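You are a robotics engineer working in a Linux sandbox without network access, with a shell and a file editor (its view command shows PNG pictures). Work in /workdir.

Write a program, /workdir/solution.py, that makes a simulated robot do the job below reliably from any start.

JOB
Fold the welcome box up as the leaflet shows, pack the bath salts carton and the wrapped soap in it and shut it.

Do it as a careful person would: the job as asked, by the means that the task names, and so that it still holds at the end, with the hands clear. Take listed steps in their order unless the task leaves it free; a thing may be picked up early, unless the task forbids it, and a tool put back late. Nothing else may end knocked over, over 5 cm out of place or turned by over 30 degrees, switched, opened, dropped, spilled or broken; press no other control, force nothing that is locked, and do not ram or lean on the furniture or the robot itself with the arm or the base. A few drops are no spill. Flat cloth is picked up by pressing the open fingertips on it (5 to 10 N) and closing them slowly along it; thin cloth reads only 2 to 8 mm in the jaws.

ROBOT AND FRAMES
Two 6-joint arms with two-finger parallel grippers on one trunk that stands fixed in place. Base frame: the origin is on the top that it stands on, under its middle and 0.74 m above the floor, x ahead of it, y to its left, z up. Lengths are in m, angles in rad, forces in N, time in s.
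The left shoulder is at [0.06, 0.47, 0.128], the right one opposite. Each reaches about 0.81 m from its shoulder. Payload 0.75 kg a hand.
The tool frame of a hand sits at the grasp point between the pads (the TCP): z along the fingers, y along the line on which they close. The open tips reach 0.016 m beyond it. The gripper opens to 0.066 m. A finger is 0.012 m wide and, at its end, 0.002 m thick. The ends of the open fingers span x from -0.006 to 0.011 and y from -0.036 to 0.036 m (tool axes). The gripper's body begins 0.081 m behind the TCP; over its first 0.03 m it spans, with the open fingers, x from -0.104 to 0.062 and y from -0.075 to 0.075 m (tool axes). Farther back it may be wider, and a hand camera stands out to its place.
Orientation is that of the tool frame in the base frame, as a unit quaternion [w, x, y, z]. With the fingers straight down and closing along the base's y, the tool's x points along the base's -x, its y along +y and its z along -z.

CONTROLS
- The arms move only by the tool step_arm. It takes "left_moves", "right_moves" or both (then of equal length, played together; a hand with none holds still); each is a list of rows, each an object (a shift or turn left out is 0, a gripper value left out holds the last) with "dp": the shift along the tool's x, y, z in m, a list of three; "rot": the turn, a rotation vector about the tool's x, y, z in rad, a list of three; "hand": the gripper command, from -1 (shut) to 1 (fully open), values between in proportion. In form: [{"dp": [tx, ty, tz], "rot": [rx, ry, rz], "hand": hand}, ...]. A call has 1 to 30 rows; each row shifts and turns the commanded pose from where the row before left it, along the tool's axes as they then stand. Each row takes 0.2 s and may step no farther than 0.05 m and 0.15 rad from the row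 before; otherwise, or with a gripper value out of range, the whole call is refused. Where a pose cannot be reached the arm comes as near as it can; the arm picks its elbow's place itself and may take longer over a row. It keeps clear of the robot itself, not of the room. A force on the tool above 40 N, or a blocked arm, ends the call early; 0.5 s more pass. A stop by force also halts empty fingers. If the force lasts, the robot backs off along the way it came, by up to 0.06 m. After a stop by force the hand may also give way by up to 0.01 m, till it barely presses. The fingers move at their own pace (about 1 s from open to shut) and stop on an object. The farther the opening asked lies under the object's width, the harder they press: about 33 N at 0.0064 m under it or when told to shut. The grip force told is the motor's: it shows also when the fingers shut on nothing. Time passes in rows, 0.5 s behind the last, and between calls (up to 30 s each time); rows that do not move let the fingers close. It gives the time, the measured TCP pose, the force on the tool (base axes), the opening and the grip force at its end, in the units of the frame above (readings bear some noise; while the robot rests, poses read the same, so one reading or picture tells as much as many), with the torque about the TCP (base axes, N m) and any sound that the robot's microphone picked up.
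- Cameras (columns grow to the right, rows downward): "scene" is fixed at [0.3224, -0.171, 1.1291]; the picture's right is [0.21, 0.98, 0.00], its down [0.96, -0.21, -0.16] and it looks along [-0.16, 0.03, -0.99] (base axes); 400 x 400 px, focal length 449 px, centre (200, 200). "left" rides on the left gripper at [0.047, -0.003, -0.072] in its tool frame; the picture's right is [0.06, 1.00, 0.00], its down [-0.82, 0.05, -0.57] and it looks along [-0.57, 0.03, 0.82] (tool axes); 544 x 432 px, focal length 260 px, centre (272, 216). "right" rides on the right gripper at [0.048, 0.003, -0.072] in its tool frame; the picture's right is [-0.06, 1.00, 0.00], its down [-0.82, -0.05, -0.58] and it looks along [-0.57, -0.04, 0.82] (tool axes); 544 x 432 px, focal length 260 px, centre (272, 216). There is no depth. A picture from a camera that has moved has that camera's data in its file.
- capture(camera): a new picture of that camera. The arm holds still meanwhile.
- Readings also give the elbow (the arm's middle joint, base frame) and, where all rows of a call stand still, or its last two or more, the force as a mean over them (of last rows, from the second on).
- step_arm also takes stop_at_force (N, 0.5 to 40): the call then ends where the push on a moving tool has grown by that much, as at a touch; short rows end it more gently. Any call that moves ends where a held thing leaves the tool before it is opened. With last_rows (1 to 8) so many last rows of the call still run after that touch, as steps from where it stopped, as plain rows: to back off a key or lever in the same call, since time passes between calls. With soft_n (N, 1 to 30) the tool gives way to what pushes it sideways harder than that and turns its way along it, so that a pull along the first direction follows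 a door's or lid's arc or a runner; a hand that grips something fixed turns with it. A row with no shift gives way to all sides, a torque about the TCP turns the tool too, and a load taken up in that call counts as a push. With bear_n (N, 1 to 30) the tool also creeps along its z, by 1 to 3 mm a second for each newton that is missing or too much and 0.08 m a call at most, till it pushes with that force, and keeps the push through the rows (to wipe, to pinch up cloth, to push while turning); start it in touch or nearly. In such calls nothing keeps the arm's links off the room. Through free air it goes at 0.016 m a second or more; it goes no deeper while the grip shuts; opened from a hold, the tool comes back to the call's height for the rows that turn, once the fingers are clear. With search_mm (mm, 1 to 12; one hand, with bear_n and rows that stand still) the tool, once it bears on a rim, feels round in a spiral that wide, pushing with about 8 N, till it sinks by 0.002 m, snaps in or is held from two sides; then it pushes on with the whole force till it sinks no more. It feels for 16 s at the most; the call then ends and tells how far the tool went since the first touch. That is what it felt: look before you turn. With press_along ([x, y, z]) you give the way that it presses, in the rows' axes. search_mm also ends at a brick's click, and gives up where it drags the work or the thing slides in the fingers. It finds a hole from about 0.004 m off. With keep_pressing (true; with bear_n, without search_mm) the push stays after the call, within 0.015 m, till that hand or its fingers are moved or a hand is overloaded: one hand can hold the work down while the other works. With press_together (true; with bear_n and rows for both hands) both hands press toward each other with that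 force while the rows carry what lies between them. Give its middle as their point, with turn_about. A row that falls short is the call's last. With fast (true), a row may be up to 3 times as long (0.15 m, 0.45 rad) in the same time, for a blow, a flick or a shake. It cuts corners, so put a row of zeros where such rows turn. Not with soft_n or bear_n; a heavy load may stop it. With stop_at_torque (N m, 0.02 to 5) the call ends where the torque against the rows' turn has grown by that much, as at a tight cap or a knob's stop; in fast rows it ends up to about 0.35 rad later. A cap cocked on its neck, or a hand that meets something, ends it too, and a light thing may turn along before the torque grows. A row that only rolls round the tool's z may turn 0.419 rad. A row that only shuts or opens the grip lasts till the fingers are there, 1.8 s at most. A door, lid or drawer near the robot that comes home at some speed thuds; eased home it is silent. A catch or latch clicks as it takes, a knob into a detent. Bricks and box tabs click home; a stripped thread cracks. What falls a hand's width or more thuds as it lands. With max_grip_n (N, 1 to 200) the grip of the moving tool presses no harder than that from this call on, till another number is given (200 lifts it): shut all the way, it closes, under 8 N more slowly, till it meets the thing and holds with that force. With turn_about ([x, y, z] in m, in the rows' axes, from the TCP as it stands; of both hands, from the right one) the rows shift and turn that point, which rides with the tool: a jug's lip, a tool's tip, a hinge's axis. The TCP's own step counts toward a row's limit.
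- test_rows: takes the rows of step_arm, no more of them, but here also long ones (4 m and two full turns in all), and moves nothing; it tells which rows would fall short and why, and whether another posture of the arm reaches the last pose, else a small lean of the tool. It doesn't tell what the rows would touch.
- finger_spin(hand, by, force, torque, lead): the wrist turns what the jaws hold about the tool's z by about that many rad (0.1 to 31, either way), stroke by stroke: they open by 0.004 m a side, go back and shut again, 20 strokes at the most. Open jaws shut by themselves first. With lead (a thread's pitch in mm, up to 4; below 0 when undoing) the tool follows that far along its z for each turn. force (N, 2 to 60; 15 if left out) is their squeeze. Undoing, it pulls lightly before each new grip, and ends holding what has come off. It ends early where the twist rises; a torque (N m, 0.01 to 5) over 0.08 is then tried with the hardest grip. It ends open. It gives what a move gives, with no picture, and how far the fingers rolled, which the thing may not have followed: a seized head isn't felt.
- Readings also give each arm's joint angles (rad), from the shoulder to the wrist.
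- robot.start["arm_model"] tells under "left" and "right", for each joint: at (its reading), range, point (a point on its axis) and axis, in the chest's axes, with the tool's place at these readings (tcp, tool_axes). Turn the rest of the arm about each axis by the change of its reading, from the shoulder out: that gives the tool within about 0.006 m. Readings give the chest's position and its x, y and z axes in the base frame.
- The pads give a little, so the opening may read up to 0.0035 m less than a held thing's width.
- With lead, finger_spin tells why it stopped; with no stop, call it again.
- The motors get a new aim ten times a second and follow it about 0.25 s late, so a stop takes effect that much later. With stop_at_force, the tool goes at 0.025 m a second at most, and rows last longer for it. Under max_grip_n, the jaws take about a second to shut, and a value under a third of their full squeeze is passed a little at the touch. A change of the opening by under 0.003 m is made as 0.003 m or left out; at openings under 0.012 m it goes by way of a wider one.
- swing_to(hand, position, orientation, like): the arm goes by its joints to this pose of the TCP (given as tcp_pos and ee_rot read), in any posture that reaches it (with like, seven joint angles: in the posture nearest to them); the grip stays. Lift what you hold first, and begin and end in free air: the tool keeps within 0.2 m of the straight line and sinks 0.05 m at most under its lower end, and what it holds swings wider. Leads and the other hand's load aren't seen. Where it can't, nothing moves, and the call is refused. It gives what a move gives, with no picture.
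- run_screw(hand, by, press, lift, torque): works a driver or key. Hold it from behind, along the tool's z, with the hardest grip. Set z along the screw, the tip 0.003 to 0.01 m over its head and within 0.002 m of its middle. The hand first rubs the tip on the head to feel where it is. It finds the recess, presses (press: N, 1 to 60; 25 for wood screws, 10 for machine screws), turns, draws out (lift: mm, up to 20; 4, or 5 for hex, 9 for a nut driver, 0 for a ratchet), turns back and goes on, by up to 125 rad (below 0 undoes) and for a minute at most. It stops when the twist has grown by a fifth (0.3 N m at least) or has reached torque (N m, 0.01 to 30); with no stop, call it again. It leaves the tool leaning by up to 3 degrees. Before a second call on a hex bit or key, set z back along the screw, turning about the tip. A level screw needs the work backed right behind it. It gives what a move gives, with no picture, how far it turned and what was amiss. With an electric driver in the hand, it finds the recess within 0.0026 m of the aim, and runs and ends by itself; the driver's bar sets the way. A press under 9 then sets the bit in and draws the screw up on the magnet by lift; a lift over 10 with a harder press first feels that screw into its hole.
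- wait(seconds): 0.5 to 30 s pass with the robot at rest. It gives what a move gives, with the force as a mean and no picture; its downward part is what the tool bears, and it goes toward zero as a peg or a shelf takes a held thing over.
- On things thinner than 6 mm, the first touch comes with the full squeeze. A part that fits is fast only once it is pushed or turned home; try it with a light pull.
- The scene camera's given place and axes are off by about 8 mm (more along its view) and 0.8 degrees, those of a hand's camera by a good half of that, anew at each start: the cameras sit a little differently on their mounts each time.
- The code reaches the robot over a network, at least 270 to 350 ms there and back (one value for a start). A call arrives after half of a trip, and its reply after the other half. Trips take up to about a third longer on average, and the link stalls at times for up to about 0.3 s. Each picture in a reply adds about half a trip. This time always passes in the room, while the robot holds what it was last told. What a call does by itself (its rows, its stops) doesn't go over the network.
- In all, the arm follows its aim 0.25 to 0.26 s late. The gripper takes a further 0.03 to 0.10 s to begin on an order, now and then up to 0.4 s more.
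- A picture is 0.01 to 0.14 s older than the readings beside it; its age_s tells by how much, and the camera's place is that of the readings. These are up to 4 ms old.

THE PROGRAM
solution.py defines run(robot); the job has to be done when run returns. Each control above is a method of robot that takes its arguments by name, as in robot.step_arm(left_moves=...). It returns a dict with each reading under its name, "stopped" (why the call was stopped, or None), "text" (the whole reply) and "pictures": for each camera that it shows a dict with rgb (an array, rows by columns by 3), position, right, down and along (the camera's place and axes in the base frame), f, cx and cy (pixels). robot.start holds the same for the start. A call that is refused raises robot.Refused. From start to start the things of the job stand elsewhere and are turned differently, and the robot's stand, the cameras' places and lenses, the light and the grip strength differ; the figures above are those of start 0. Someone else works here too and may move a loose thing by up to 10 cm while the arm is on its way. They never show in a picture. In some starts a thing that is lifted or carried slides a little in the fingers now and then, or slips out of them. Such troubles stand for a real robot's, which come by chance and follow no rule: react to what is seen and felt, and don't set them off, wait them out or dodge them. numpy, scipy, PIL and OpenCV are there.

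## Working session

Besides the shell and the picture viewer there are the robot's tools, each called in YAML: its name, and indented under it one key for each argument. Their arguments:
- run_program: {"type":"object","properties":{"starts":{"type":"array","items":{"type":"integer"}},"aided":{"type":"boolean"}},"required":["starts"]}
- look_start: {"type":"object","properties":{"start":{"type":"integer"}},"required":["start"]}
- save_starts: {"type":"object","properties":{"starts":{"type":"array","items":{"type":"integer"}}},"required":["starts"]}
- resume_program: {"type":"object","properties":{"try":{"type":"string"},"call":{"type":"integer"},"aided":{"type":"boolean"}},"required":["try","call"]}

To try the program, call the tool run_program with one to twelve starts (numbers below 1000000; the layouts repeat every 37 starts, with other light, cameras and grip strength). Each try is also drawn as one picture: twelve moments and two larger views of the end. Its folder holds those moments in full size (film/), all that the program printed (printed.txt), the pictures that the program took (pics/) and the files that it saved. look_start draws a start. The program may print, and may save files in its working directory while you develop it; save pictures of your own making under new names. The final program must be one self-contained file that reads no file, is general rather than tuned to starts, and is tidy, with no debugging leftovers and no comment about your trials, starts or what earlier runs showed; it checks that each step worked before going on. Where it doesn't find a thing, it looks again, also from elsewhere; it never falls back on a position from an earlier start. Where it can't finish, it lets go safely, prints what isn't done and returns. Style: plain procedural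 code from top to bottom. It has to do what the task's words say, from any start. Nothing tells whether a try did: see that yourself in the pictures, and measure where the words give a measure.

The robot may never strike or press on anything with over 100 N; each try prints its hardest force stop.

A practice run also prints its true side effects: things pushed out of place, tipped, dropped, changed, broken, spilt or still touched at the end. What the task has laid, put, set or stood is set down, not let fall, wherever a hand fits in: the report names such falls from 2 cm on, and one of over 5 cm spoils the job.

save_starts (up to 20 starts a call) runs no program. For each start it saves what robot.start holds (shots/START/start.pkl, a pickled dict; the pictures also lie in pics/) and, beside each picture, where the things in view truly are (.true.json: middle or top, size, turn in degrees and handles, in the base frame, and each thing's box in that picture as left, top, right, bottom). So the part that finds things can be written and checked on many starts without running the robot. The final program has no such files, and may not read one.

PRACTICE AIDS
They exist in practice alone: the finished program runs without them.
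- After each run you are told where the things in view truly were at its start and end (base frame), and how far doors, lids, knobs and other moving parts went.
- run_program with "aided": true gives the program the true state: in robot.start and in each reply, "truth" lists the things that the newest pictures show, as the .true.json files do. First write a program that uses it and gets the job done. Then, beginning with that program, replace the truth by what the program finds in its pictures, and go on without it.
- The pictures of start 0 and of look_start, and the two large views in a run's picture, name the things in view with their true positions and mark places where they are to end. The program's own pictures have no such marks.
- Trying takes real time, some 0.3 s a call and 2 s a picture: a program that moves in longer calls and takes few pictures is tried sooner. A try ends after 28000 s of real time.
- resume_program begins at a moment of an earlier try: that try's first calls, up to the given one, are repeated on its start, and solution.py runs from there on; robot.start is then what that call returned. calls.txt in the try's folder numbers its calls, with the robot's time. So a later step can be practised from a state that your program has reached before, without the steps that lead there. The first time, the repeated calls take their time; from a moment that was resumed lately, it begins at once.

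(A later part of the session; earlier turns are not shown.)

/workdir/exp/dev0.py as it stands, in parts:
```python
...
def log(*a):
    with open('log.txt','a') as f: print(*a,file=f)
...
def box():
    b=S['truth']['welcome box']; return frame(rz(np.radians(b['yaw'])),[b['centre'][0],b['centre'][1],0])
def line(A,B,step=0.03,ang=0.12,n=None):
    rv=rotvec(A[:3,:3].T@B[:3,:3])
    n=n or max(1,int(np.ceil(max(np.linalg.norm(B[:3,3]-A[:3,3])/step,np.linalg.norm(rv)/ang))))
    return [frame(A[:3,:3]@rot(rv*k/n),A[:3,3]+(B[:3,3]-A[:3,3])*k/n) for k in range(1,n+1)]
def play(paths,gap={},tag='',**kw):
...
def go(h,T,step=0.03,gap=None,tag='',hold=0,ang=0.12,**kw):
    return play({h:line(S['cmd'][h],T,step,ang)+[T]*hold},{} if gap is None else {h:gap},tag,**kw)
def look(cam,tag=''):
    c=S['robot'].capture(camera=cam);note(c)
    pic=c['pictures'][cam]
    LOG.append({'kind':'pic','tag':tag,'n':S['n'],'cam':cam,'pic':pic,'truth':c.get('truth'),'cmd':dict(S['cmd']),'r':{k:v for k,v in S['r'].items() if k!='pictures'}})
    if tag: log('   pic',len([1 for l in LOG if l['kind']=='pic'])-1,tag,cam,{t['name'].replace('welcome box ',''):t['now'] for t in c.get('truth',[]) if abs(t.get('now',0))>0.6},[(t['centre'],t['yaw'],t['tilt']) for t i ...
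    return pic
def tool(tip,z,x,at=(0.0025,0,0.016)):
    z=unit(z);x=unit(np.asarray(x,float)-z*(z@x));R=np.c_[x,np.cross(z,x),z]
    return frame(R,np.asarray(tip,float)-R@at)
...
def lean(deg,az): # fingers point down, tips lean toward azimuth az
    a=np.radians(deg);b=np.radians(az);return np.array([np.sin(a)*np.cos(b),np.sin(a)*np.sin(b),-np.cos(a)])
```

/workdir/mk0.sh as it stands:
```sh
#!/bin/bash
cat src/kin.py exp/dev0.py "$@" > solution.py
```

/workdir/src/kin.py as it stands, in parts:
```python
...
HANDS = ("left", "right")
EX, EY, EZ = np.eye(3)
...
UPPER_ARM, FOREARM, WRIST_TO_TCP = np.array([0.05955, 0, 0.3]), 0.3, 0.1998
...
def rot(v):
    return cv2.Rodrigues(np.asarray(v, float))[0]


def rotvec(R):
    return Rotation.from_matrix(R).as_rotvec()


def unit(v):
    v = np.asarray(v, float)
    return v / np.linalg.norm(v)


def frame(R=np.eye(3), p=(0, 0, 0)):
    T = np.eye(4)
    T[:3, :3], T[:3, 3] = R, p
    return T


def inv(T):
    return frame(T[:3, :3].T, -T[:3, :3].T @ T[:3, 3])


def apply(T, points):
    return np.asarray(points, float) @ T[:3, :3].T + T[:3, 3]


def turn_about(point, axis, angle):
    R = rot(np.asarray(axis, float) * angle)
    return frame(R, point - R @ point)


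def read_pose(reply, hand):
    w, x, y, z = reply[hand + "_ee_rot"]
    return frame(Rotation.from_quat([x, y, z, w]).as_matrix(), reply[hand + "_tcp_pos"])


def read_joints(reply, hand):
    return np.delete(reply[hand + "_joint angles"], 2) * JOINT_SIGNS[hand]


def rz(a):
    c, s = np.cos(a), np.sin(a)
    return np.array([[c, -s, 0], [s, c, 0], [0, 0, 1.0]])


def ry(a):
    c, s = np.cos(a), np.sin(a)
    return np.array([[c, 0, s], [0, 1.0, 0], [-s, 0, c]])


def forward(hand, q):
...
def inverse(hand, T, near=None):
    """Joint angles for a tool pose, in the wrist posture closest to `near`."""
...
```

View /workdir/v/a.png

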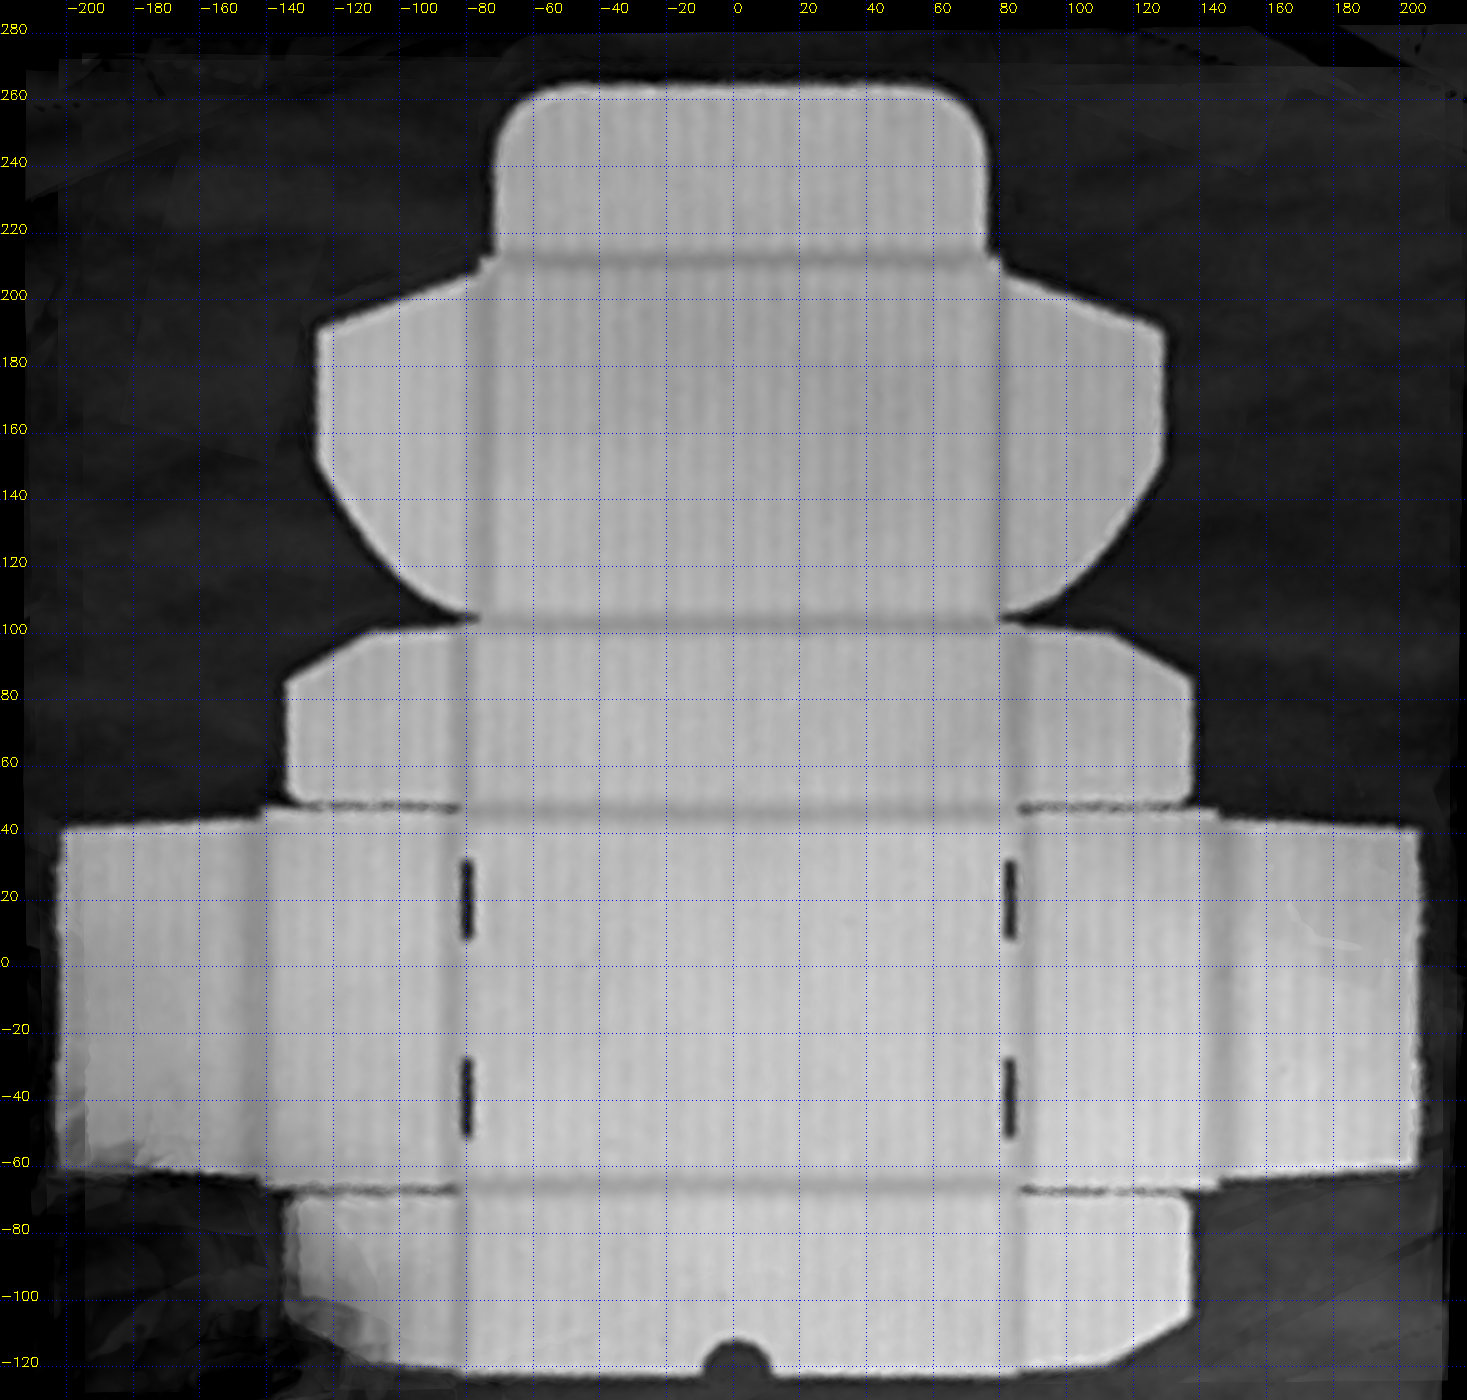

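```bash
cd /workdir; cat > src/model.py <<'E'


# ---------------------------------------------------------------- the box
# Box frame: origin under the middle of the floor, x along its length, y toward the lid, z up.

CARD = 0.0016


def make_panels():
    """Each panel: name, parent, a point and the axis of its crease, its outline on the flat blank."""
    def mirrored(half):
        return half + [(-x, y) for x, y in half[::-1]]
    notch = [(10.5 * np.sin(a), -112.8 + 10.5 * np.cos(a)) for a in np.radians([12, 38, 64, 90])]
    corner = [(52 + 22 * np.cos(a), 252 + 22 * np.sin(a)) for a in np.radians([0, 22, 45, 68, 90])]
    ear = [(83.3, 57.8), (132, 58.2), (135.4, 62.5), (135.4, 95.5), (113, 109.8), (83.3, 112)]
    wing = [(77.5, 114.5), (85, 116), (95, 121.5), (105, 131), (115, 143), (127, 161), (127, 201), (77.5, 217.5)]
    table = [("floor", None, (0, 0), EX, mirrored([(85.7, -56), (85.7, 56)])),
             ("front", "floor", (0, -56), -EX, mirrored(notch + [(83.3, -112.8), (83.3, -56)])),
             ("back", "floor", (0, 56), EX, mirrored([(83.3, 56), (83.3, 112.8)])),
             ("lid", "back", (0, 112.8), EX, mirrored([(77.5, 112.8), (77.5, 222.6)])),
             ("tuck", "lid", (0, 222.6), EX, mirrored([(74, 222.6)] + corner))]
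    for s, side in ((1, "+"), (-1, "-")):
        for name, parent, x, outline in (
                ("front ear", "front", 83.3, [(x, -y) for x, y in ear[::-1]]),
                ("back ear", "back", 83.3, ear),
                ("wing", "lid", 77.5, wing),
                ("outer", "floor", 85.7, [(85.7, -56.8), (142.8, -56.8), (142.8, 56.8), (85.7, 56.8)]),
                ("rim", "outer" + side, 142.8, [(142.8, -54), (147.6, -54), (147.6, 54), (142.8, 54)]),
                ("inner", "rim" + side, 147.6, [(147.6, -53.5), (203.3, -51), (203.3, 51), (147.6, 53.5)])):
            table.append((name + side, parent, (s * x, 0), -s * EY, [(s * x, y) for x, y in outline[::s]]))
    return {name: {"parent": parent, "pivot": np.array([x / 1000, y / 1000, CARD / 2]), "axis": axis,
                   "outline": np.array(outline) / 1000} for name, parent, (x, y), axis, outline in table}


def inside(outline, points):
    a, b = outline, np.roll(outline, -1, 0)
    x, y = points[:, :1], points[:, 1:2]
    crossed = (a[:, 1] > y) != (b[:, 1] > y)
    at = a[:, 0] + (y - a[:, 1]) * (b[:, 0] - a[:, 0]) / (b[:, 1] - a[:, 1] + 1e-12)
    return (crossed & (x < at)).sum(1) % 2 == 1


def make_edges():
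    """Points along the panels' outlines and the floor's slots: panel, place, direction, cut or creased."""
    loops = [(k, panel["outline"]) for k, panel in enumerate(PANELS.values())]
    slot = np.array([(-1.8, -12), (-1.8, 12), (1.8, 12), (1.8, -12)])
    slots = [(0, (slot + (x, y)) / 1000) for x in (-81.3, 81.3) for y in (-29.7, 29.7)]
    rows = []
    for k, outline in loops + slots:
        for a, b in zip(outline, np.roll(outline, -1, 0)):
            count = max(1, round(np.linalg.norm(b - a) / 0.004))
            rows += [(k, *(a + (b - a) * (i + 0.5) / count), CARD / 2, *unit(b - a), 0) for i in range(count)]
    rows = np.array(rows)
    panel, place, along = rows[:, 0].astype(int), rows[:, 1:4], rows[:, 4:]
    beyond = place + 0.0004 * np.cross(along, EZ)
    creased = np.any([inside(outline, beyond) & (panel != k) for k, outline in loops], 0)
    return {"panel": panel, "place": place, "along": along, "creased": creased}


PANELS = make_panels()
NAMES = list(PANELS)
EDGES = make_edges()


def panel_frames(angles):
    """Where each panel is carried from its place on the flat blank, for fold angles in degrees."""
    frames = {"floor": np.eye(4)}
    for name in NAMES[1:]:
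        panel = PANELS[name]
        frames[name] = frames[panel["parent"]] @ turn_about(panel["pivot"], panel["axis"], np.radians(angles.get(name, 0)))
    return frames
E
cat > exp/flatfit.py <<'E'
def camera_pose(p): 
    U,_,V=np.linalg.svd(np.c_[p['right'],p['down'],p['along']])
    return frame(U@V,p['position'])
def pix(p,q): return np.c_[p['cx']-0.5+p['f']*q[:,0]/q[:,2],p['cy']-0.5+p['f']*q[:,1]/q[:,2]]
def sample(im,uv):
    uv=uv.astype(np.float32);return cv2.remap(im,uv[...,0],uv[...,1],cv2.INTER_LINEAR,borderMode=cv2.BORDER_CONSTANT,borderValue=0)
_b=EDGES['place']+0.003*np.cross(EDGES['along'],EZ)
FREE=~np.any([inside(p['outline'],_b)&(EDGES['panel']!=k) for k,p in enumerate(PANELS.values())],0)&~EDGES['creased']
def flatfit(p,T,sr=0.06,st=0.01,shift=40,only=None):
    """T: camera in box frame"""
    g=cv2.GaussianBlur(p['rgb'][...,1:].mean(2).astype(np.float32),(0,0),0.8)
    gx,gy=cv2.Sobel(g,cv2.CV_32F,1,0)/8,cv2.Sobel(g,cv2.CV_32F,0,1)/8
    rgb=cv2.GaussianBlur(p['rgb'].astype(np.float32),(0,0),1)
    top=np.percentile(g,97);dark=(rgb[...,0]<0.5*top)&(rgb[...,0]<1.3*rgb[...,2]+4)
    dark=cv2.dilate(cv2.morphologyEx(dark.astype(np.uint8),cv2.MORPH_OPEN,np.ones((7,7))),np.ones((9,9)));ok=(1-dark).astype(np.float32);ok[:3]=ok[-3:]=0;ok[:,:3]=ok[:,-3:]=0
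    sel=FREE if only is None else FREE&np.isin(EDGES['panel'],[NAMES.index(n) for n in only])
    P=EDGES['place'][sel]+[0,0,CARD/2];A=EDGES['along'][sel]
    def geo(T):
        q=apply(inv(T),P);uv=pix(p,q);d=pix(p,apply(inv(T),P+1e-4*A))-uv;d/=np.linalg.norm(d,axis=1)[:,None]
        n=np.c_[-d[:,1],d[:,0]];return q,uv,n
    T0=T
    if shift:
        bx,by=[cv2.GaussianBlur(a*ok/np.maximum(np.hypot(gx,gy),top*0.06),(0,0),2.5) for a in (gx,gy)]
        best=(-1e9,)
        sh=np.array([(a,b) for a in range(-shift,shift+1,4) for b in range(-shift,shift+1,4)])
        q,uv,n=geo(T);m=(q[:,2]>0.03)&(abs(uv[:,0]-p['cx'])<p['cx']+30)&(abs(uv[:,1]-p['cy'])<p['cy']+30);q,n=q[m][::2],n[m][::2]
        for roll in np.radians(np.arange(-6,6.1,1.5)):
            Rs=Rotation.from_rotvec(np.c_[sh/p['f'],np.full(len(sh),roll)]).as_matrix()
            u=pix(p,(q@Rs).reshape(-1,3)).reshape(len(sh),-1,2)
            sc=-(sample(bx,u)*n[:,0]+sample(by,u)*n[:,1]).sum(1)
            if sc.max()>best[0]: best=(sc.max(),Rs[sc.argmax()])
        T=T@frame(best[1])
    for rng in [14,10,7,5,3,3,2,2]:
        q,uv,n=geo(T);s=np.arange(-rng,rng+0.1,0.5);u=uv[:,None]+n[:,None]*s[:,None]
        d=-(sample(gx,u)*n[:,:1]+sample(gy,u)*n[:,1:]);k=(d*sample(ok,u)*np.exp(-0.5*(s/rng)**2)).argmax(1).clip(1,len(s)-2);i=np.arange(len(k))
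        for _ in range(2): k=(k+(d[i,k+1]>d[i,k])-1*(d[i,k-1]>d[i,k])).clip(1,len(s)-2)
        a,b,c=d[i,k-1],d[i,k],d[i,k+1];e=s[k]+0.25*(a-c)/np.minimum(a-2*b+c,-1e-6)
        m=(q[:,2]>0.03)&(b>top*0.025)&(sample(ok,u)[i,k]>0.99)&(b>=a)&(b>=c)
        q,n,e,uv=q[m],n[m],e[m],uv[m]
        G=p['f']/q[:,2:]*np.c_[n,-(n*q[:,:2]).sum(1)/q[:,2]]
        J=np.c_[np.cross(G,q),-G];D=inv(T)@T0;r0=np.r_[rotvec(D[:3,:3]),D[:3,3]];W0=np.diag([sr**-2]*3+[st**-2]*3);x=np.zeros(6)
        for _ in range(4):
            w=1/(1+((e-J@x)/(rng*0.3))**2)**2;H=(J.T*w)@J/4;x=np.linalg.solve(H+W0,(J.T*w)@e/4+W0@r0)
        T=T@frame(rot(x[:3]),x[3:])
    res=e-J@x
    return T,{'H':H,'n':int((abs(res)<1).sum()),'rms':np.sqrt(np.median(res**2))*1.48,'uv':uv,'res':res,'idx':np.nonzero(sel)[0][m],'scale':q[:,2]/p['f']}
E
cat > exp/e4.py <<'E'
def main(robot):
    B=box();rng=np.random.default_rng(3)
    for h,s in (('right',-1),('left',1)):
        o='left' if h=='right' else 'right'
        go(o,tool([0.3,-s*0.42,0.2],[0,0,-1],[-1,0,0]),0.045)
        n=0
        while n<45:
            tip=apply(B,[rng.uniform(-0.15,0.15),rng.uniform(-0.1,0.06),rng.uniform(0.05,0.16)])
            z=lean(rng.uniform(0,50),rng.uniform(0,360));a=rng.uniform(0,6.28)
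            T=tool(tip,z,np.array([np.cos(a),np.sin(a),0]));q=inverse(h,T)
            c=apply(T,[0.047,0,-0.072]);d=T[:3,:3]@[-0.57,0,0.82]
            if d[2]>-0.4: continue
            hit=apply(inv(B),c-d*c[2]/d[2]);w=apply(T,[0,0,-0.2])
            if np.linalg.norm(hit[:2])>0.09 or q[2]<0.6 or q[4]>2.1 or q[4]<0.4 or abs(q[5])>2.2 or np.hypot(*w[:2])<0.17 or np.hypot(*apply(T,[-0.1,0,-0.1])[:2])<0.12: continue
            path=line(S['cmd'][h],T,0.04,0.14)
            if max(abs(inverse(h,P)[5]) for P in path)>2.9: continue
            play({h:path+[T]*2},tag='v');look(h);n+=1
E
./mk0.sh exp/e4.py
```

```text
(no output)
```

run_program:
  starts: [12,17]
  aided: true

```text
start 12: the program ran to its end; ended at 343 s after 182 calls; force stops 0; side effects: none; picture: runs/008_start12/film.png
truly, at the start (base frame, m): welcome box middle [0.215, 0.034, 0.001], turned 98.0 degrees; bath salts carton middle [0.115, -0.314, 0.009], turned -32.0 degrees; welcome box inside top [0.212, 0.034, 0.002], turned 98.0 degrees; wrapped soap middle [0.015, -0.176, 0.009], turned -127.0 degrees; welcome box left inner wall middle [0.24, -0.14, 0.001], turned to 0.0 degrees (shut 90.0, open 0.0); welcome box left wall top middle [0.236, -0.11, 0.001], turned to 0.0 degrees (shut 90.0, open 0.0); welcome box left outer wall middle [0.231, -0.079, 0.001], turned to -0.0 degrees (shut 90.0, open 0.0); welcome box right inner wall middle [0.191, 0.208, 0.001], turned to 0.0 degrees (shut 90.0, open 0.0); welcome box left front ear middle [0.313, -0.061, 0.001], turned to -0.0 degrees (shut 90.0, open 0.0); welcome box right front ear middle [0.283, 0.153, 0.001], turned to -0.0 degrees (shut 90.0, open 0.0); welcome box left back ear middle [0.148,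 -0.084, 0.001], turned to 0.0 degrees (shut 90.0, open 0.0); welcome box right wall top middle [0.195, 0.178, 0.001], turned to 0.0 degrees (shut 90.0, open 0.0)
truly, at the end (base frame, m): welcome box middle [0.215, 0.034, 0.001], turned 98.0 degrees; bath salts carton middle [0.115, -0.314, 0.009], turned -32.0 degrees; welcome box inside top [0.212, 0.034, 0.002], turned 98.0 degrees; wrapped soap middle [0.015, -0.176, 0.009], turned -127.0 degrees; welcome box right outer wall middle [0.2, 0.148, 0.001], turned to -0.0 degrees (shut 90.0, open 0.0); welcome box right wall top middle [0.195, 0.178, 0.001], turned to 0.0 degrees (shut 90.0, open 0.0); welcome box right front ear middle [0.283, 0.153, 0.001], turned to -0.0 degrees (shut 90.0, open 0.0); welcome box right inner wall middle [0.191, 0.208, 0.001], turned to 0.0 degrees (shut 90.0, open 0.0); welcome box front wall middle [0.299, 0.046, 0.001], turned to 0.0 degrees (shut 90.0, open 0.0); welcome box right back ear middle [0.118, 0.13, 0.001], turned to 0.0 degrees (shut 90.0, open 0.0); welcome box back wall middle [0.132, 0.023, 0.001], turned to -0.0 degrees (shut 90.0, open 0.0); welcome box right lid wing middle [0.034, 0.109, 0.001], turned to 0.0 degrees (shut 90.0, open 0.0); welcome box left outer wall middle [0.231, -0.079, 0.001], turned to -0.0 degrees (shut 90.0, open 0.0); welcome box left front ear middle [0.313, -0.061, 0.001], turned to -0.0 degrees (shut 90.0, open 0.0); welcome box lid middle [0.049, 0.011, 0.001], turned to -0.0 degrees (shut 90.0, open 0.0); welcome box left back ear middle [0.148, -0.084, 0.001], turned to 0.0 degrees (shut 90.0, open 0.0)
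truly, parts that move: welcome box left inner wall turns from 90 (shut) to 0 (open) degrees: 0 at the start, 0 to 0 on the way, 0 at the end; welcome box left wall top turns from 90 (shut) to 0 (open) degrees: 0 at the start, 0 to 0 on the way, 0 at the end; welcome box left outer wall turns from 90 (shut) to 0 (open) degrees: -0 at the start, -0 to -0 on the way, -0 at the end; welcome box right inner wall turns from 90 (shut) to 0 (open) degrees: 0 at the start, 0 to 0 on the way, 0 at the end; welcome box left front ear turns from 90 (shut) to 0 (open) degrees: -0 at the start, -0 to -0 on the way, -0 at the end; welcome box right front ear turns from 90 (shut) to 0 (open) degrees: -0 at the start, -0 to -0 on the way, -0 at the end; welcome box left back ear turns from 90 (shut) to 0 (open) degrees: 0 at the start, 0 to 0 on the way, 0 at the end; welcome box right wall top turns from 90 (shut) to 0 (open) degrees: 0 at the start, 0 to 0 on the way, 0 at the end

start 17: the program ran to its end; ended at 327 s after 182 calls; force stops 0; side effects: none; picture: runs/008_start17/film.png
truly, at the start (base frame, m): welcome box middle [0.21, 0.074, 0.001], turned 77.0 degrees; bath salts carton middle [0.189, -0.228, 0.009], turned -24.0 degrees; welcome box inside top [0.206, 0.075, 0.002], turned 77.0 degrees; wrapped soap middle [0.049, -0.148, 0.009], turned -16.0 degrees; welcome box right front ear middle [0.314, 0.161, 0.001], turned to -0.0 degrees (shut 90.0, open 0.0); welcome box front wall middle [0.292, 0.056, 0.001], turned to 0.0 degrees (shut 90.0, open 0.0); welcome box right outer wall middle [0.235, 0.186, 0.001], turned to -0.0 degrees (shut 90.0, open 0.0); welcome box right wall top middle [0.242, 0.216, 0.001], turned to 0.0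 degrees (shut 90.0, open 0.0); welcome box left front ear middle [0.266, -0.049, 0.001], turned to -0.0 degrees (shut 90.0, open 0.0); welcome box right inner wall middle [0.249, 0.246, 0.001], turned to 0.0 degrees (shut 90.0, open 0.0); welcome box left outer wall middle [0.184, -0.037, 0.001], turned to -0.0 degrees (shut 90.0, open 0.0); welcome box right back ear middle [0.153, 0.198, 0.001], turned to 0.0 degrees (shut 90.0, open 0.0); welcome box left inner wall middle [0.171, -0.097, 0.001], turned to 0.0 degrees (shut 90.0, open 0.0); welcome box back wall middle [0.127, 0.093, 0.001], turned to -0.0 degrees (shut 90.0, open 0.0); welcome box left wall top middle [0.177, -0.067, 0.001], turned to 0.0 degrees (shut 90.0, open 0.0); welcome box left back ear middle [0.105, -0.013, 0.001], turned to 0.0 degrees (shut 90.0, open 0.0)
truly, at the end (base frame, m): welcome box middle [0.21, 0.074, 0.001], turned 77.0 degrees; bath salts carton middle [0.189, -0.228, 0.009], turned -24.0 degrees; welcome box inside top [0.206, 0.075, 0.002], turned 77.0 degrees; wrapped soap middle [0.049, -0.148, 0.009], turned -16.0 degrees; welcome box front wall middle [0.292, 0.056, 0.001], turned to 0.0 degrees (shut 90.0, open 0.0); welcome box right front ear middle [0.314, 0.161, 0.001], turned to -0.0 degrees (shut 90.0, open 0.0); welcome box right outer wall middle [0.235, 0.186, 0.001], turned to -0.0 degrees (shut 90.0, open 0.0); welcome box back wall middle [0.127, 0.093, 0.001], turned to -0.0 degrees (shut 90.0, open 0.0); welcome box left front ear middle [0.266, -0.049, 0.001], turned to -0.0 degrees (shut 90.0, open 0.0); welcome box left outer wall middle [0.184, -0.037, 0.001], turned to -0.0 degrees (shut 90.0, open 0.0); welcome box right wall top middle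 [0.242, 0.216, 0.001], turned to 0.0 degrees (shut 90.0, open 0.0); welcome box right back ear middle [0.153, 0.198, 0.001], turned to 0.0 degrees (shut 90.0, open 0.0); welcome box left wall top middle [0.177, -0.067, 0.001], turned to 0.0 degrees (shut 90.0, open 0.0); welcome box right inner wall middle [0.249, 0.246, 0.001], turned to 0.0 degrees (shut 90.0, open 0.0); welcome box left back ear middle [0.105, -0.013, 0.001], turned to 0.0 degrees (shut 90.0, open 0.0); welcome box left inner wall middle [0.171, -0.097, 0.001], turned to 0.0 degrees (shut 90.0, open 0.0)
truly, parts that move: welcome box right front ear turns from 90 (shut) to 0 (open) degrees: -0 at the start, -0 to -0 on the way, -0 at the end; welcome box front wall turns from 90 (shut) to 0 (open) degrees: 0 at the start, 0 to 0 on the way, 0 at the end; welcome box right outer wall turns from 90 (shut) to 0 (open) degrees: -0 at the start, -0 to -0 on the way, -0 at the end; welcome box right wall top turns from 90 (shut) to 0 (open) degrees: 0 at the start, 0 to 0 on the way, 0 at the end; welcome box left front ear turns from 90 (shut) to 0 (open) degrees: -0 at the start, -0 to -0 on the way, -0 at the end; welcome box right inner wall turns from 90 (shut) to 0 (open) degrees: 0 at the start, 0 to 0 on the way, 0 at the end; welcome box left outer wall turns from 90 (shut) to 0 (open) degrees: -0 at the start, -0 to -0 on the way, -0 at the end; welcome box right back ear turns from 90 (shut) to 0 (open) degrees: 0 at the start, 0 to 0 on the way, 0 at the end
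```

```bash
cd /workdir; cat > cal1.py <<'E'
import pickle,time
for f in ['src/kin.py','src/model.py','exp/flatfit.py']: exec(open(f).read())
np.set_printoptions(precision=2,suppress=True,linewidth=200)
out=[];ims=[]
for run in ['008_start12','008_start17']:
    L=[l for l in pickle.load(open(f'runs/{run}/log.pkl','rb')) if l['kind']=='pic']
    b=[t for t in L[0]['truth'] if t['name']=='welcome box'][0];B=frame(rz(np.radians(b['yaw'])),[*b['centre'][:2],0])
    t=time.time()
    for i,l in enumerate(L):
        p=l['pic'];C=camera_pose(p);h=l['cam'];T,info=flatfit(p,inv(B)@C)
        out.append(dict(run=run,h=h,q=read_joints(l['r'],h),read=read_pose(l['r'],h),cmd=l['cmd'][h],C=C,T=T,B=B,info=info))
        if i%23==5:
            im=p['rgb'].copy()
            for u,e in zip(info['uv'],info['res']): cv2.circle(im,tuple(np.round(u).astype(int)),1,(0,0,255) if abs(e)<1 else (255,0,0),-1)
            ims.append(im[::-1,::-1])
    print(time.time()-t)
print(np.percentile([[o['info']['n'],o['info']['rms']] for o in out],[0,10,50,90,100],axis=0))
pickle.dump(out,open('cal1.pkl','wb'))
cv2.imwrite('v/a.png',np.vstack([np.hstack(ims[:3]),np.hstack(ims[4:7])])[...,::-1])
E
python3 cal1.py
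```

```text
4.187853097915649
3.809103488922119
[[ 32.     0.13]
 [110.9    0.19]
 [198.     0.26]
 [281.1    0.34]
 [345.     0.43]]
```

View /workdir/v/a.png

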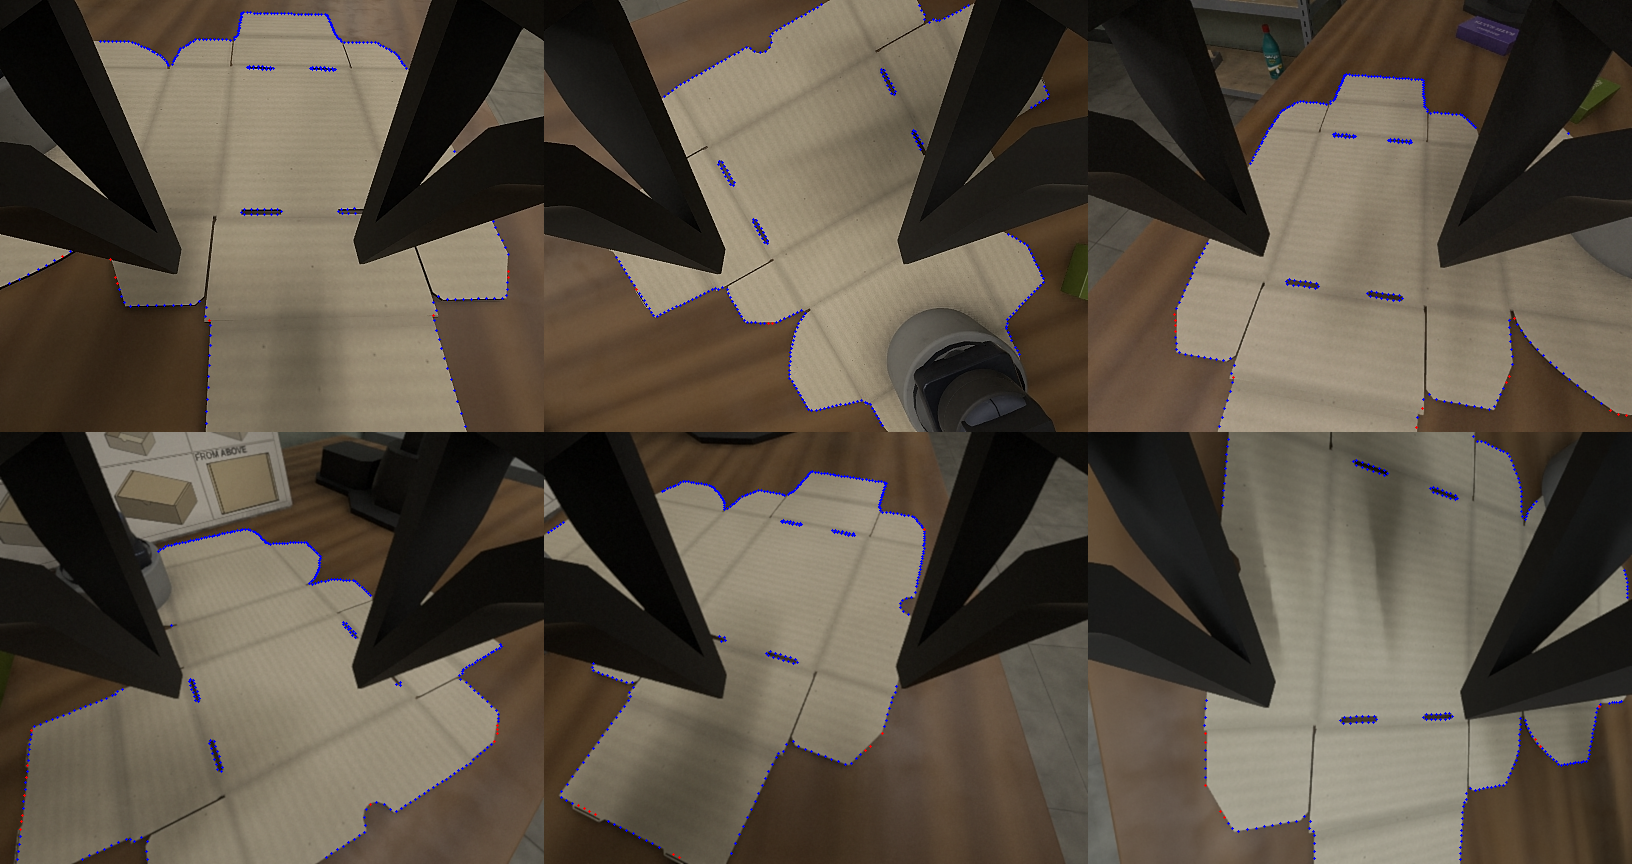

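```bash
cd /workdir; cat > cal2.py <<'E'
import pickle,time
from scipy.optimize import least_squares
for f in ['src/kin.py','src/model.py','exp/flatfit.py']: exec(open(f).read())
np.set_printoptions(precision=2,suppress=True,linewidth=200)
out=pickle.load(open('cal1.pkl','rb'))
def tw(D): return np.r_[rotvec(D[:3,:3]),D[:3,3]]
def grav(q):
    # torque of gravity about each joint, rough ViperX masses
    R1=rz(q[0]);R2=R1@ry(q[1]);pe=R2@UPPER_ARM;R3=R2@ry(q[2]);pw=pe+R3[:,2]*0.3;R4=R3@rz(q[3]);R5=R4@ry(q[4]);R6=R5@rz(q[5])
    M=[(1,0.8,R2@[0.02,0,0.226]),(2,0.79,pe+R3[:,2]*0.105),(3,0.32,pe+R3[:,2]*0.25),(4,0.41,pw+R5[:,2]*0.047),(5,0.6,pw+R6@[-0.005,0,0.115])]
    ax=[EZ,R1[:,1],R1[:,1],R3[:,2],R4[:,1],R5[:,2]];pt=[0*pe,0*pe,pe,pw,pw,pw]
    return np.array([sum(ax[j]@np.cross(c-pt[j],[0,0,-9.81*m]) for k,m,c in M if k>=j) for j in range(6)])
print('fk err',np.abs([tw(inv(o['read'])@forward(o['h'],o['q'])) for o in out]).mean(0)*1000)
R=[]
for run in ['008_start12','008_start17']:
  for h in HANDS:
    O=[o for o in out if o['run']==run and o['h']==h and o['info']['n']>80]
    M=[inv(o['read'])@o['C'] for o in O];M0=M[0]@(lambda v:frame(rot(v[:3]),v[3:]))(np.mean([tw(inv(M[0])@m) for m in M],0))
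    print(run,h,'mount sd',np.std([tw(inv(M0)@m) for m in M],0)*1000)
    Q=np.array([inverse(h,o['C']@inv(M0),o['q']) for o in O]);G=np.array([grav(q) for q in Q]);QC=np.array([inverse(h,o['cmd'],o['q']) for o in O])
    def res(x,mode):
        r=[]
        for o,q,g,qc in zip(O,Q,G,QC):
            dq=x[:6]+(x[15:21]*g if mode>0 else 0)+(x[21:27]*np.tanh(g/0.02) if mode>1 else 0)+(x[27:33]*np.tanh((qc-q)/0.002) if mode>2 else 0)
            C=forward(h,q+dq)@M0@frame(rot(x[6:9]),x[9:12]);B=o['B']@frame(rz(x[12]),[x[13],x[14],0])
            r.append(tw(inv(B@o['T'])@C))
        return np.array(r)
    for mode in range(4):
        s=least_squares(lambda x:np.r_[(res(x,mode)*[200,200,200,1000,1000,1000]).ravel(),x*np.r_[[10]*6,[50]*3,[150]*3,200,2000,2000,[5]*18]],np.zeros(33),loss='soft_l1')
        r=res(s.x,mode);print('  mode',mode,'deg',np.degrees(r[:,:3].std(0)),'mm',r[:,3:].std(0)*1000)
        if mode in(0,3): print('     off',np.degrees(s.x[:6]),'mount',np.degrees(s.x[6:9]),s.x[9:12]*1000,'box',np.degrees(s.x[12]).round(2),s.x[13:15]*1000)
    print('     flex',np.degrees(s.x[15:21]),'lash',np.degrees(s.x[21:27]),'dir',np.degrees(s.x[27:33]))
    print('     servo err deg pct',np.degrees(np.percentile(Q-QC,[5,25,75,95],axis=0)).T.round(2).tolist())
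    D=np.array([inverse(h,o['B']@frame(rz(s.x[12]),[s.x[13],s.x[14],0])@o['T']@inv(M0@frame(rot(s.x[6:9]),s.x[9:12])),o['q']) for o in O])-Q
    R.append((Q,G,QC,D))
pickle.dump(R,open('cal2.pkl','wb'))
E
python3 cal2.py
cat > rect1.py <<'E'
import pickle
for f in ['src/kin.py','src/model.py','exp/flatfit.py']: exec(open(f).read())
out=pickle.load(open('cal1.pkl','rb'))
L=sum([[l for l in pickle.load(open(f'runs/{run}/log.pkl','rb')) if l['kind']=='pic'] for run in ['008_start12','008_start17']],[])
d=0.00025;xs=np.arange(-0.005,0.215,d);ys=np.arange(-0.12,0.285,d)
Y,X=np.meshgrid(ys,xs);acc=0;ws=0
for l,o in zip(L,out):
    p=l['pic'];g=p['rgb'][...,1].astype(np.float32);top=cv2.blur(cv2.dilate(cv2.blur(g,(5,5)),np.ones((31,31))),(31,31));top=np.maximum(top,np.percentile(g,95)*0.6)
    fm=np.median([k['pic']['rgb'][...,0] for k,oo in zip(L,out) if oo['run']==o['run'] and oo['h']==o['h']][::4],0)<45 if out.index(o)%45==0 else fm if False else None
    break
fms={}
for i,(l,o) in enumerate(zip(L,out)):
    if i%45==0: fm=1-cv2.dilate((np.percentile([k['pic']['rgb'][...,0] for k in L[i:i+45:3]],80,axis=0)<65).astype(np.float32),np.ones((15,15)))
    if i%2: continue
    p=l['pic'];g=p['rgb'][...,1].astype(np.float32);top=cv2.blur(cv2.dilate(cv2.blur(g,(5,5)),np.ones((31,31))),(31,31));top=np.maximum(top,np.percentile(g,95)*0.7)
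    for s in (1,-1):
        G=np.c_[s*X.ravel(),Y.ravel(),0*X.ravel()+0.0016];q=apply(inv(o['T']),G);u=pix(p,q).reshape(*X.shape,2)
        w=sample(fm,u)*((q[:,2]>0.02)*(o['T'][2,3]/np.linalg.norm(q,axis=1)**3)**3).reshape(X.shape)
        acc=acc+w*sample((g/top).astype(np.float32),u);ws=ws+w
o=cv2.cvtColor(np.clip(acc/(ws+1e-9)*240,0,255).astype(np.uint8),cv2.COLOR_GRAY2BGR)
for P in EDGES['place']: cv2.circle(o,(int(round((P[1]+0.12)/d)),int(round((P[0]+0.005)/d))),1,(0,0,255),-1)
cv2.imwrite('v/a.png',o)
E
python3 - <<'E'
s=open('/workdir/rect1.py').read()
a=s.index('for l,o in zip(L,out):');b=s.index('fms={}')
open('/workdir/rect1.py','w').write(s[:a]+s[b:])
E
python3 rect1.py
```

```text
fk err [0.92 1.15 1.12 0.24 0.21 0.27]
008_start12 left mount sd [1.1  0.95 1.04 0.41 0.67 0.42]
  mode 0 deg [0.2  0.22 0.11] mm [0.75 0.73 0.21]
     off [-1.76  0.29  0.21  4.13 -0.9   1.13] mount [ 0.09 -0.24 -0.04] [-2.67 -1.03 -1.87] box -0.64 [ 3.07 -0.  ]
  mode 1 deg [0.19 0.19 0.11] mm [0.75 0.72 0.2 ]
  mode 2 deg [0.19 0.19 0.11] mm [0.75 0.72 0.21]
  mode 3 deg [0.19 0.19 0.1 ] mm [0.76 0.72 0.2 ]
     off [-1.76  0.04  0.02  4.14 -0.84  1.14] mount [ 0.11 -0.25 -0.04] [-2.62 -1.23 -1.6 ] box -0.64 [ 3.17 -0.  ]
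     flex [0.   0.   0.02 0.3  0.28 0.52] lash [-0.    0.14  0.07  0.02 -0.01  0.23] dir [-0.02 -0.03 -0.01  0.04 -0.02  0.03]
     servo err deg pct [[-0.16, 0.06, 0.33, 0.53], [-0.03, 0.19, 1.23, 1.59], [-0.61, -0.35, 0.28, 0.71], [0.3, 0.59, 0.85, 1.07], [-0.43, -0.19, 0.09, 0.44], [-0.61, -0.36, 0.04, 0.27]]
008_start12 right mount sd [1.08 1.2  0.95 0.92 0.65 0.36]
  mode 0 deg [0.07 0.06 0.03] mm [0.27 0.29 0.21]
     off [-0.33 -0.05  0.13  0.56  0.01  0.89] mount [-0.07  0.21  0.24] [-1.73  0.73  0.25] box -0.14 [-0.39  0.2 ]
  mode 1 deg [0.07 0.05 0.03] mm [0.27 0.28 0.21]
  mode 2 deg [0.07 0.05 0.03] mm [0.27 0.28 0.21]
  mode 3 deg [0.07 0.06 0.03] mm [0.26 0.28 0.2 ]
     off [-0.33 -0.    0.02  0.47  0.01  0.88] mount [-0.07  0.2   0.24] [-1.74  0.74  0.23] box -0.13 [-0.32  0.18]
     flex [-0.   -0.   -0.    0.    0.08  0.37] lash [-0.   -0.01  0.1  -0.01 -0.    0.02] dir [-0.   -0.01 -0.01  0.1  -0.02 -0.  ]
     servo err deg pct [[-0.05, 0.02, 0.2, 0.37], [-0.27, -0.06, 1.31, 1.73], [-0.39, -0.22, 0.39, 1.32], [-1.15, -0.92, -0.51, -0.24], [-0.32, -0.05, 0.39, 0.58], [-0.32, -0.02, 0.41, 0.77]]
008_start17 left mount sd [0.86 0.79 1.02 0.76 0.47 0.29]
  mode 0 deg [0.09 0.12 0.07] mm [0.42 0.47 0.36]
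     off [-1.24 -0.05  0.54  1.65 -2.3   0.21] mount [ 0.31  0.   -0.04] [2.08 4.12 7.35] box -0.56 [-0.98 -0.81]
  mode 1 deg [0.08 0.1  0.07] mm [0.4  0.51 0.34]
  mode 2 deg [0.08 0.1  0.07] mm [0.39 0.51 0.34]
  mode 3 deg [0.08 0.09 0.07] mm [0.4  0.5  0.35]
     off [-1.23 -0.06  0.04  1.63 -2.24  0.21] mount [ 0.32  0.   -0.05] [2.13 3.98 7.54] box -0.55 [-0.77 -0.71]
     flex [ 0.    0.02  0.09  0.17  0.13 -0.56] lash [ 0.   -0.22  0.15 -0.01  0.03  0.13] dir [-0.01 -0.02 -0.02 -0.02 -0.02  0.01]
     servo err deg pct [[-0.3, -0.21, 0.03, 0.12], [-0.66, -0.45, 0.68, 0.93], [-0.48, -0.25, 0.3, 0.53], [-0.3, -0.04, 0.38, 0.6], [-0.65, -0.3, 0.03, 0.29], [-0.58, -0.39, 0.06, 0.34]]
008_start17 right mount sd [0.75 0.78 0.86 0.66 0.93 0.42]
  mode 0 deg [0.07 0.09 0.05] mm [0.41 0.35 0.22]
     off [ 0.55  0.12 -0.25 -0.28 -1.34 -2.82] mount [-0.2  -0.26 -0.29] [-0.7  -1.93 -0.79] box 0.59 [ 2.77 -0.1 ]
  mode 1 deg [0.07 0.08 0.05] mm [0.41 0.35 0.21]
  mode 2 deg [0.07 0.08 0.05] mm [0.41 0.35 0.21]
  mode 3 deg [0.07 0.08 0.05] mm [0.39 0.32 0.21]
     off [ 0.57  0.02 -0.07  0.3  -1.36 -2.8 ] mount [-0.18 -0.26 -0.28] [-0.71 -2.01 -0.68] box 0.58 [ 2.7 -0.1]
     flex [-0.   -0.    0.03  0.15  0.19 -0.4 ] lash [-0.    0.09 -0.28 -0.   -0.01  0.03] dir [ 0.03  0.   -0.01 -0.56 -0.02  0.03]
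     servo err deg pct [[-0.02, 0.12, 0.29, 0.51], [-0.23, 0.37, 1.41, 1.82], [-1.42, -0.91, -0.38, 0.39], [-1.14, -0.76, -0.4, -0.31], [-0.55, 0.06, 0.58, 0.88], [-0.17, 0.2, 0.54, 0.81]]
```

View /workdir/v/a.png

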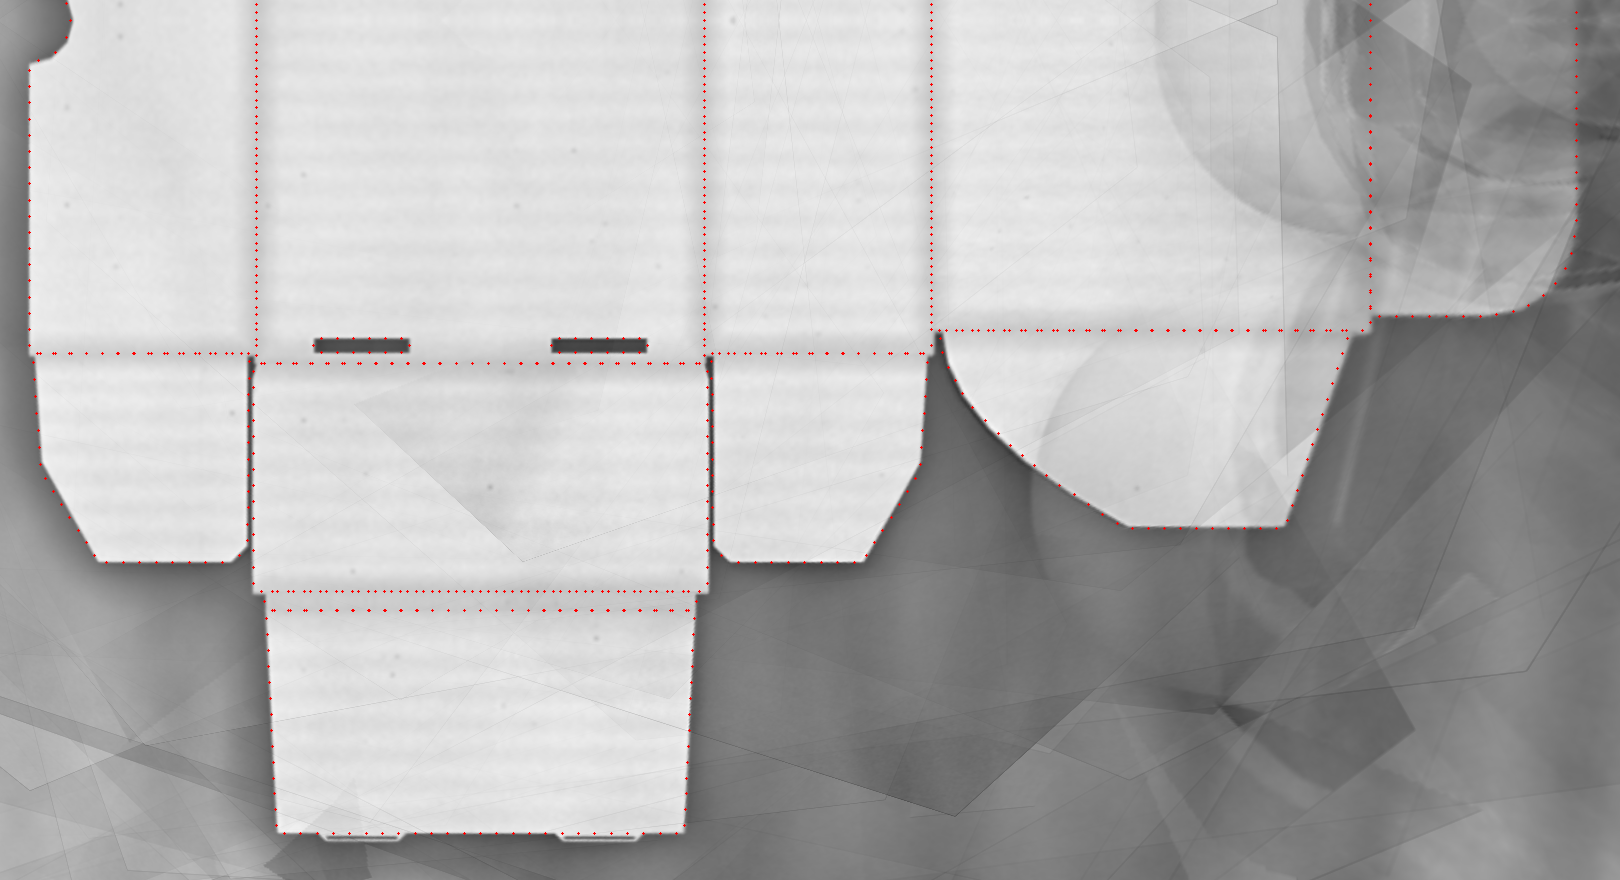

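```bash
cd /workdir; python3 - <<'E'
s=open('src/model.py').read()
s=s.replace("ear = [(83.3, 57.8), (132, 58.2), (135.4, 62.5), (135.4, 95.5), (113, 109.8), (83.3, 112)]","ear = [(83.3, 58.2), (131.5, 58.2), (135.4, 62.2), (135.4, 95.7), (110.3, 109.9), (83.3, 111.5)]")
s=s.replace("wing = [(77.5, 114.5), (85, 116), (95, 121.5), (105, 131), (115, 143), (127, 161), (127, 201), (77.5, 217.5)]","wing = [(77.5, 115.4), (85, 116.8), (95, 121.4), (105, 130.3), (115, 143.5), (126.7, 162), (126.7, 201.3),\n            (77.5, 218.2)]")
open('src/model.py','w').write(s)
E
cat > exp/e5.py <<'E'
def main(robot):
    rng=np.random.default_rng(3)
    for z,x,p in [([0,0.1,-1],[-0.3,-1,0],[0.22,-0.13,0.08]),([0,0.8,-1],[1,0,0],[0.2,-0.12,0.09]),([-0.6,0.3,-1],[0,-1,0],[0.25,-0.14,0.1])]:
        m=np.array([1,-1,1.]);T0={'right':tool(p,z,np.array(x,float)),'left':tool(p*m,z*m,x*m)}
        play({h:line(S['cmd'][h],T0[h]) for h in HANDS},tag='big')
        for k in range(50):
            P={}
            for h in HANDS:
                c=inv(T0[h])@S['cmd'][h];sc=rng.choice([0.4,1,2])
                T=T0[h]@frame(rot(0.8*rotvec(c[:3,:3])+rng.normal(0,0.02*sc,3)),0.8*c[:3,3]+rng.normal(0,0.005*sc,3))
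                P[h]=line(S['cmd'][h],T,0.005,0.03)
            play(P,tag='s')
E
./mk0.sh exp/e5.py
```

```text
(no output)
```

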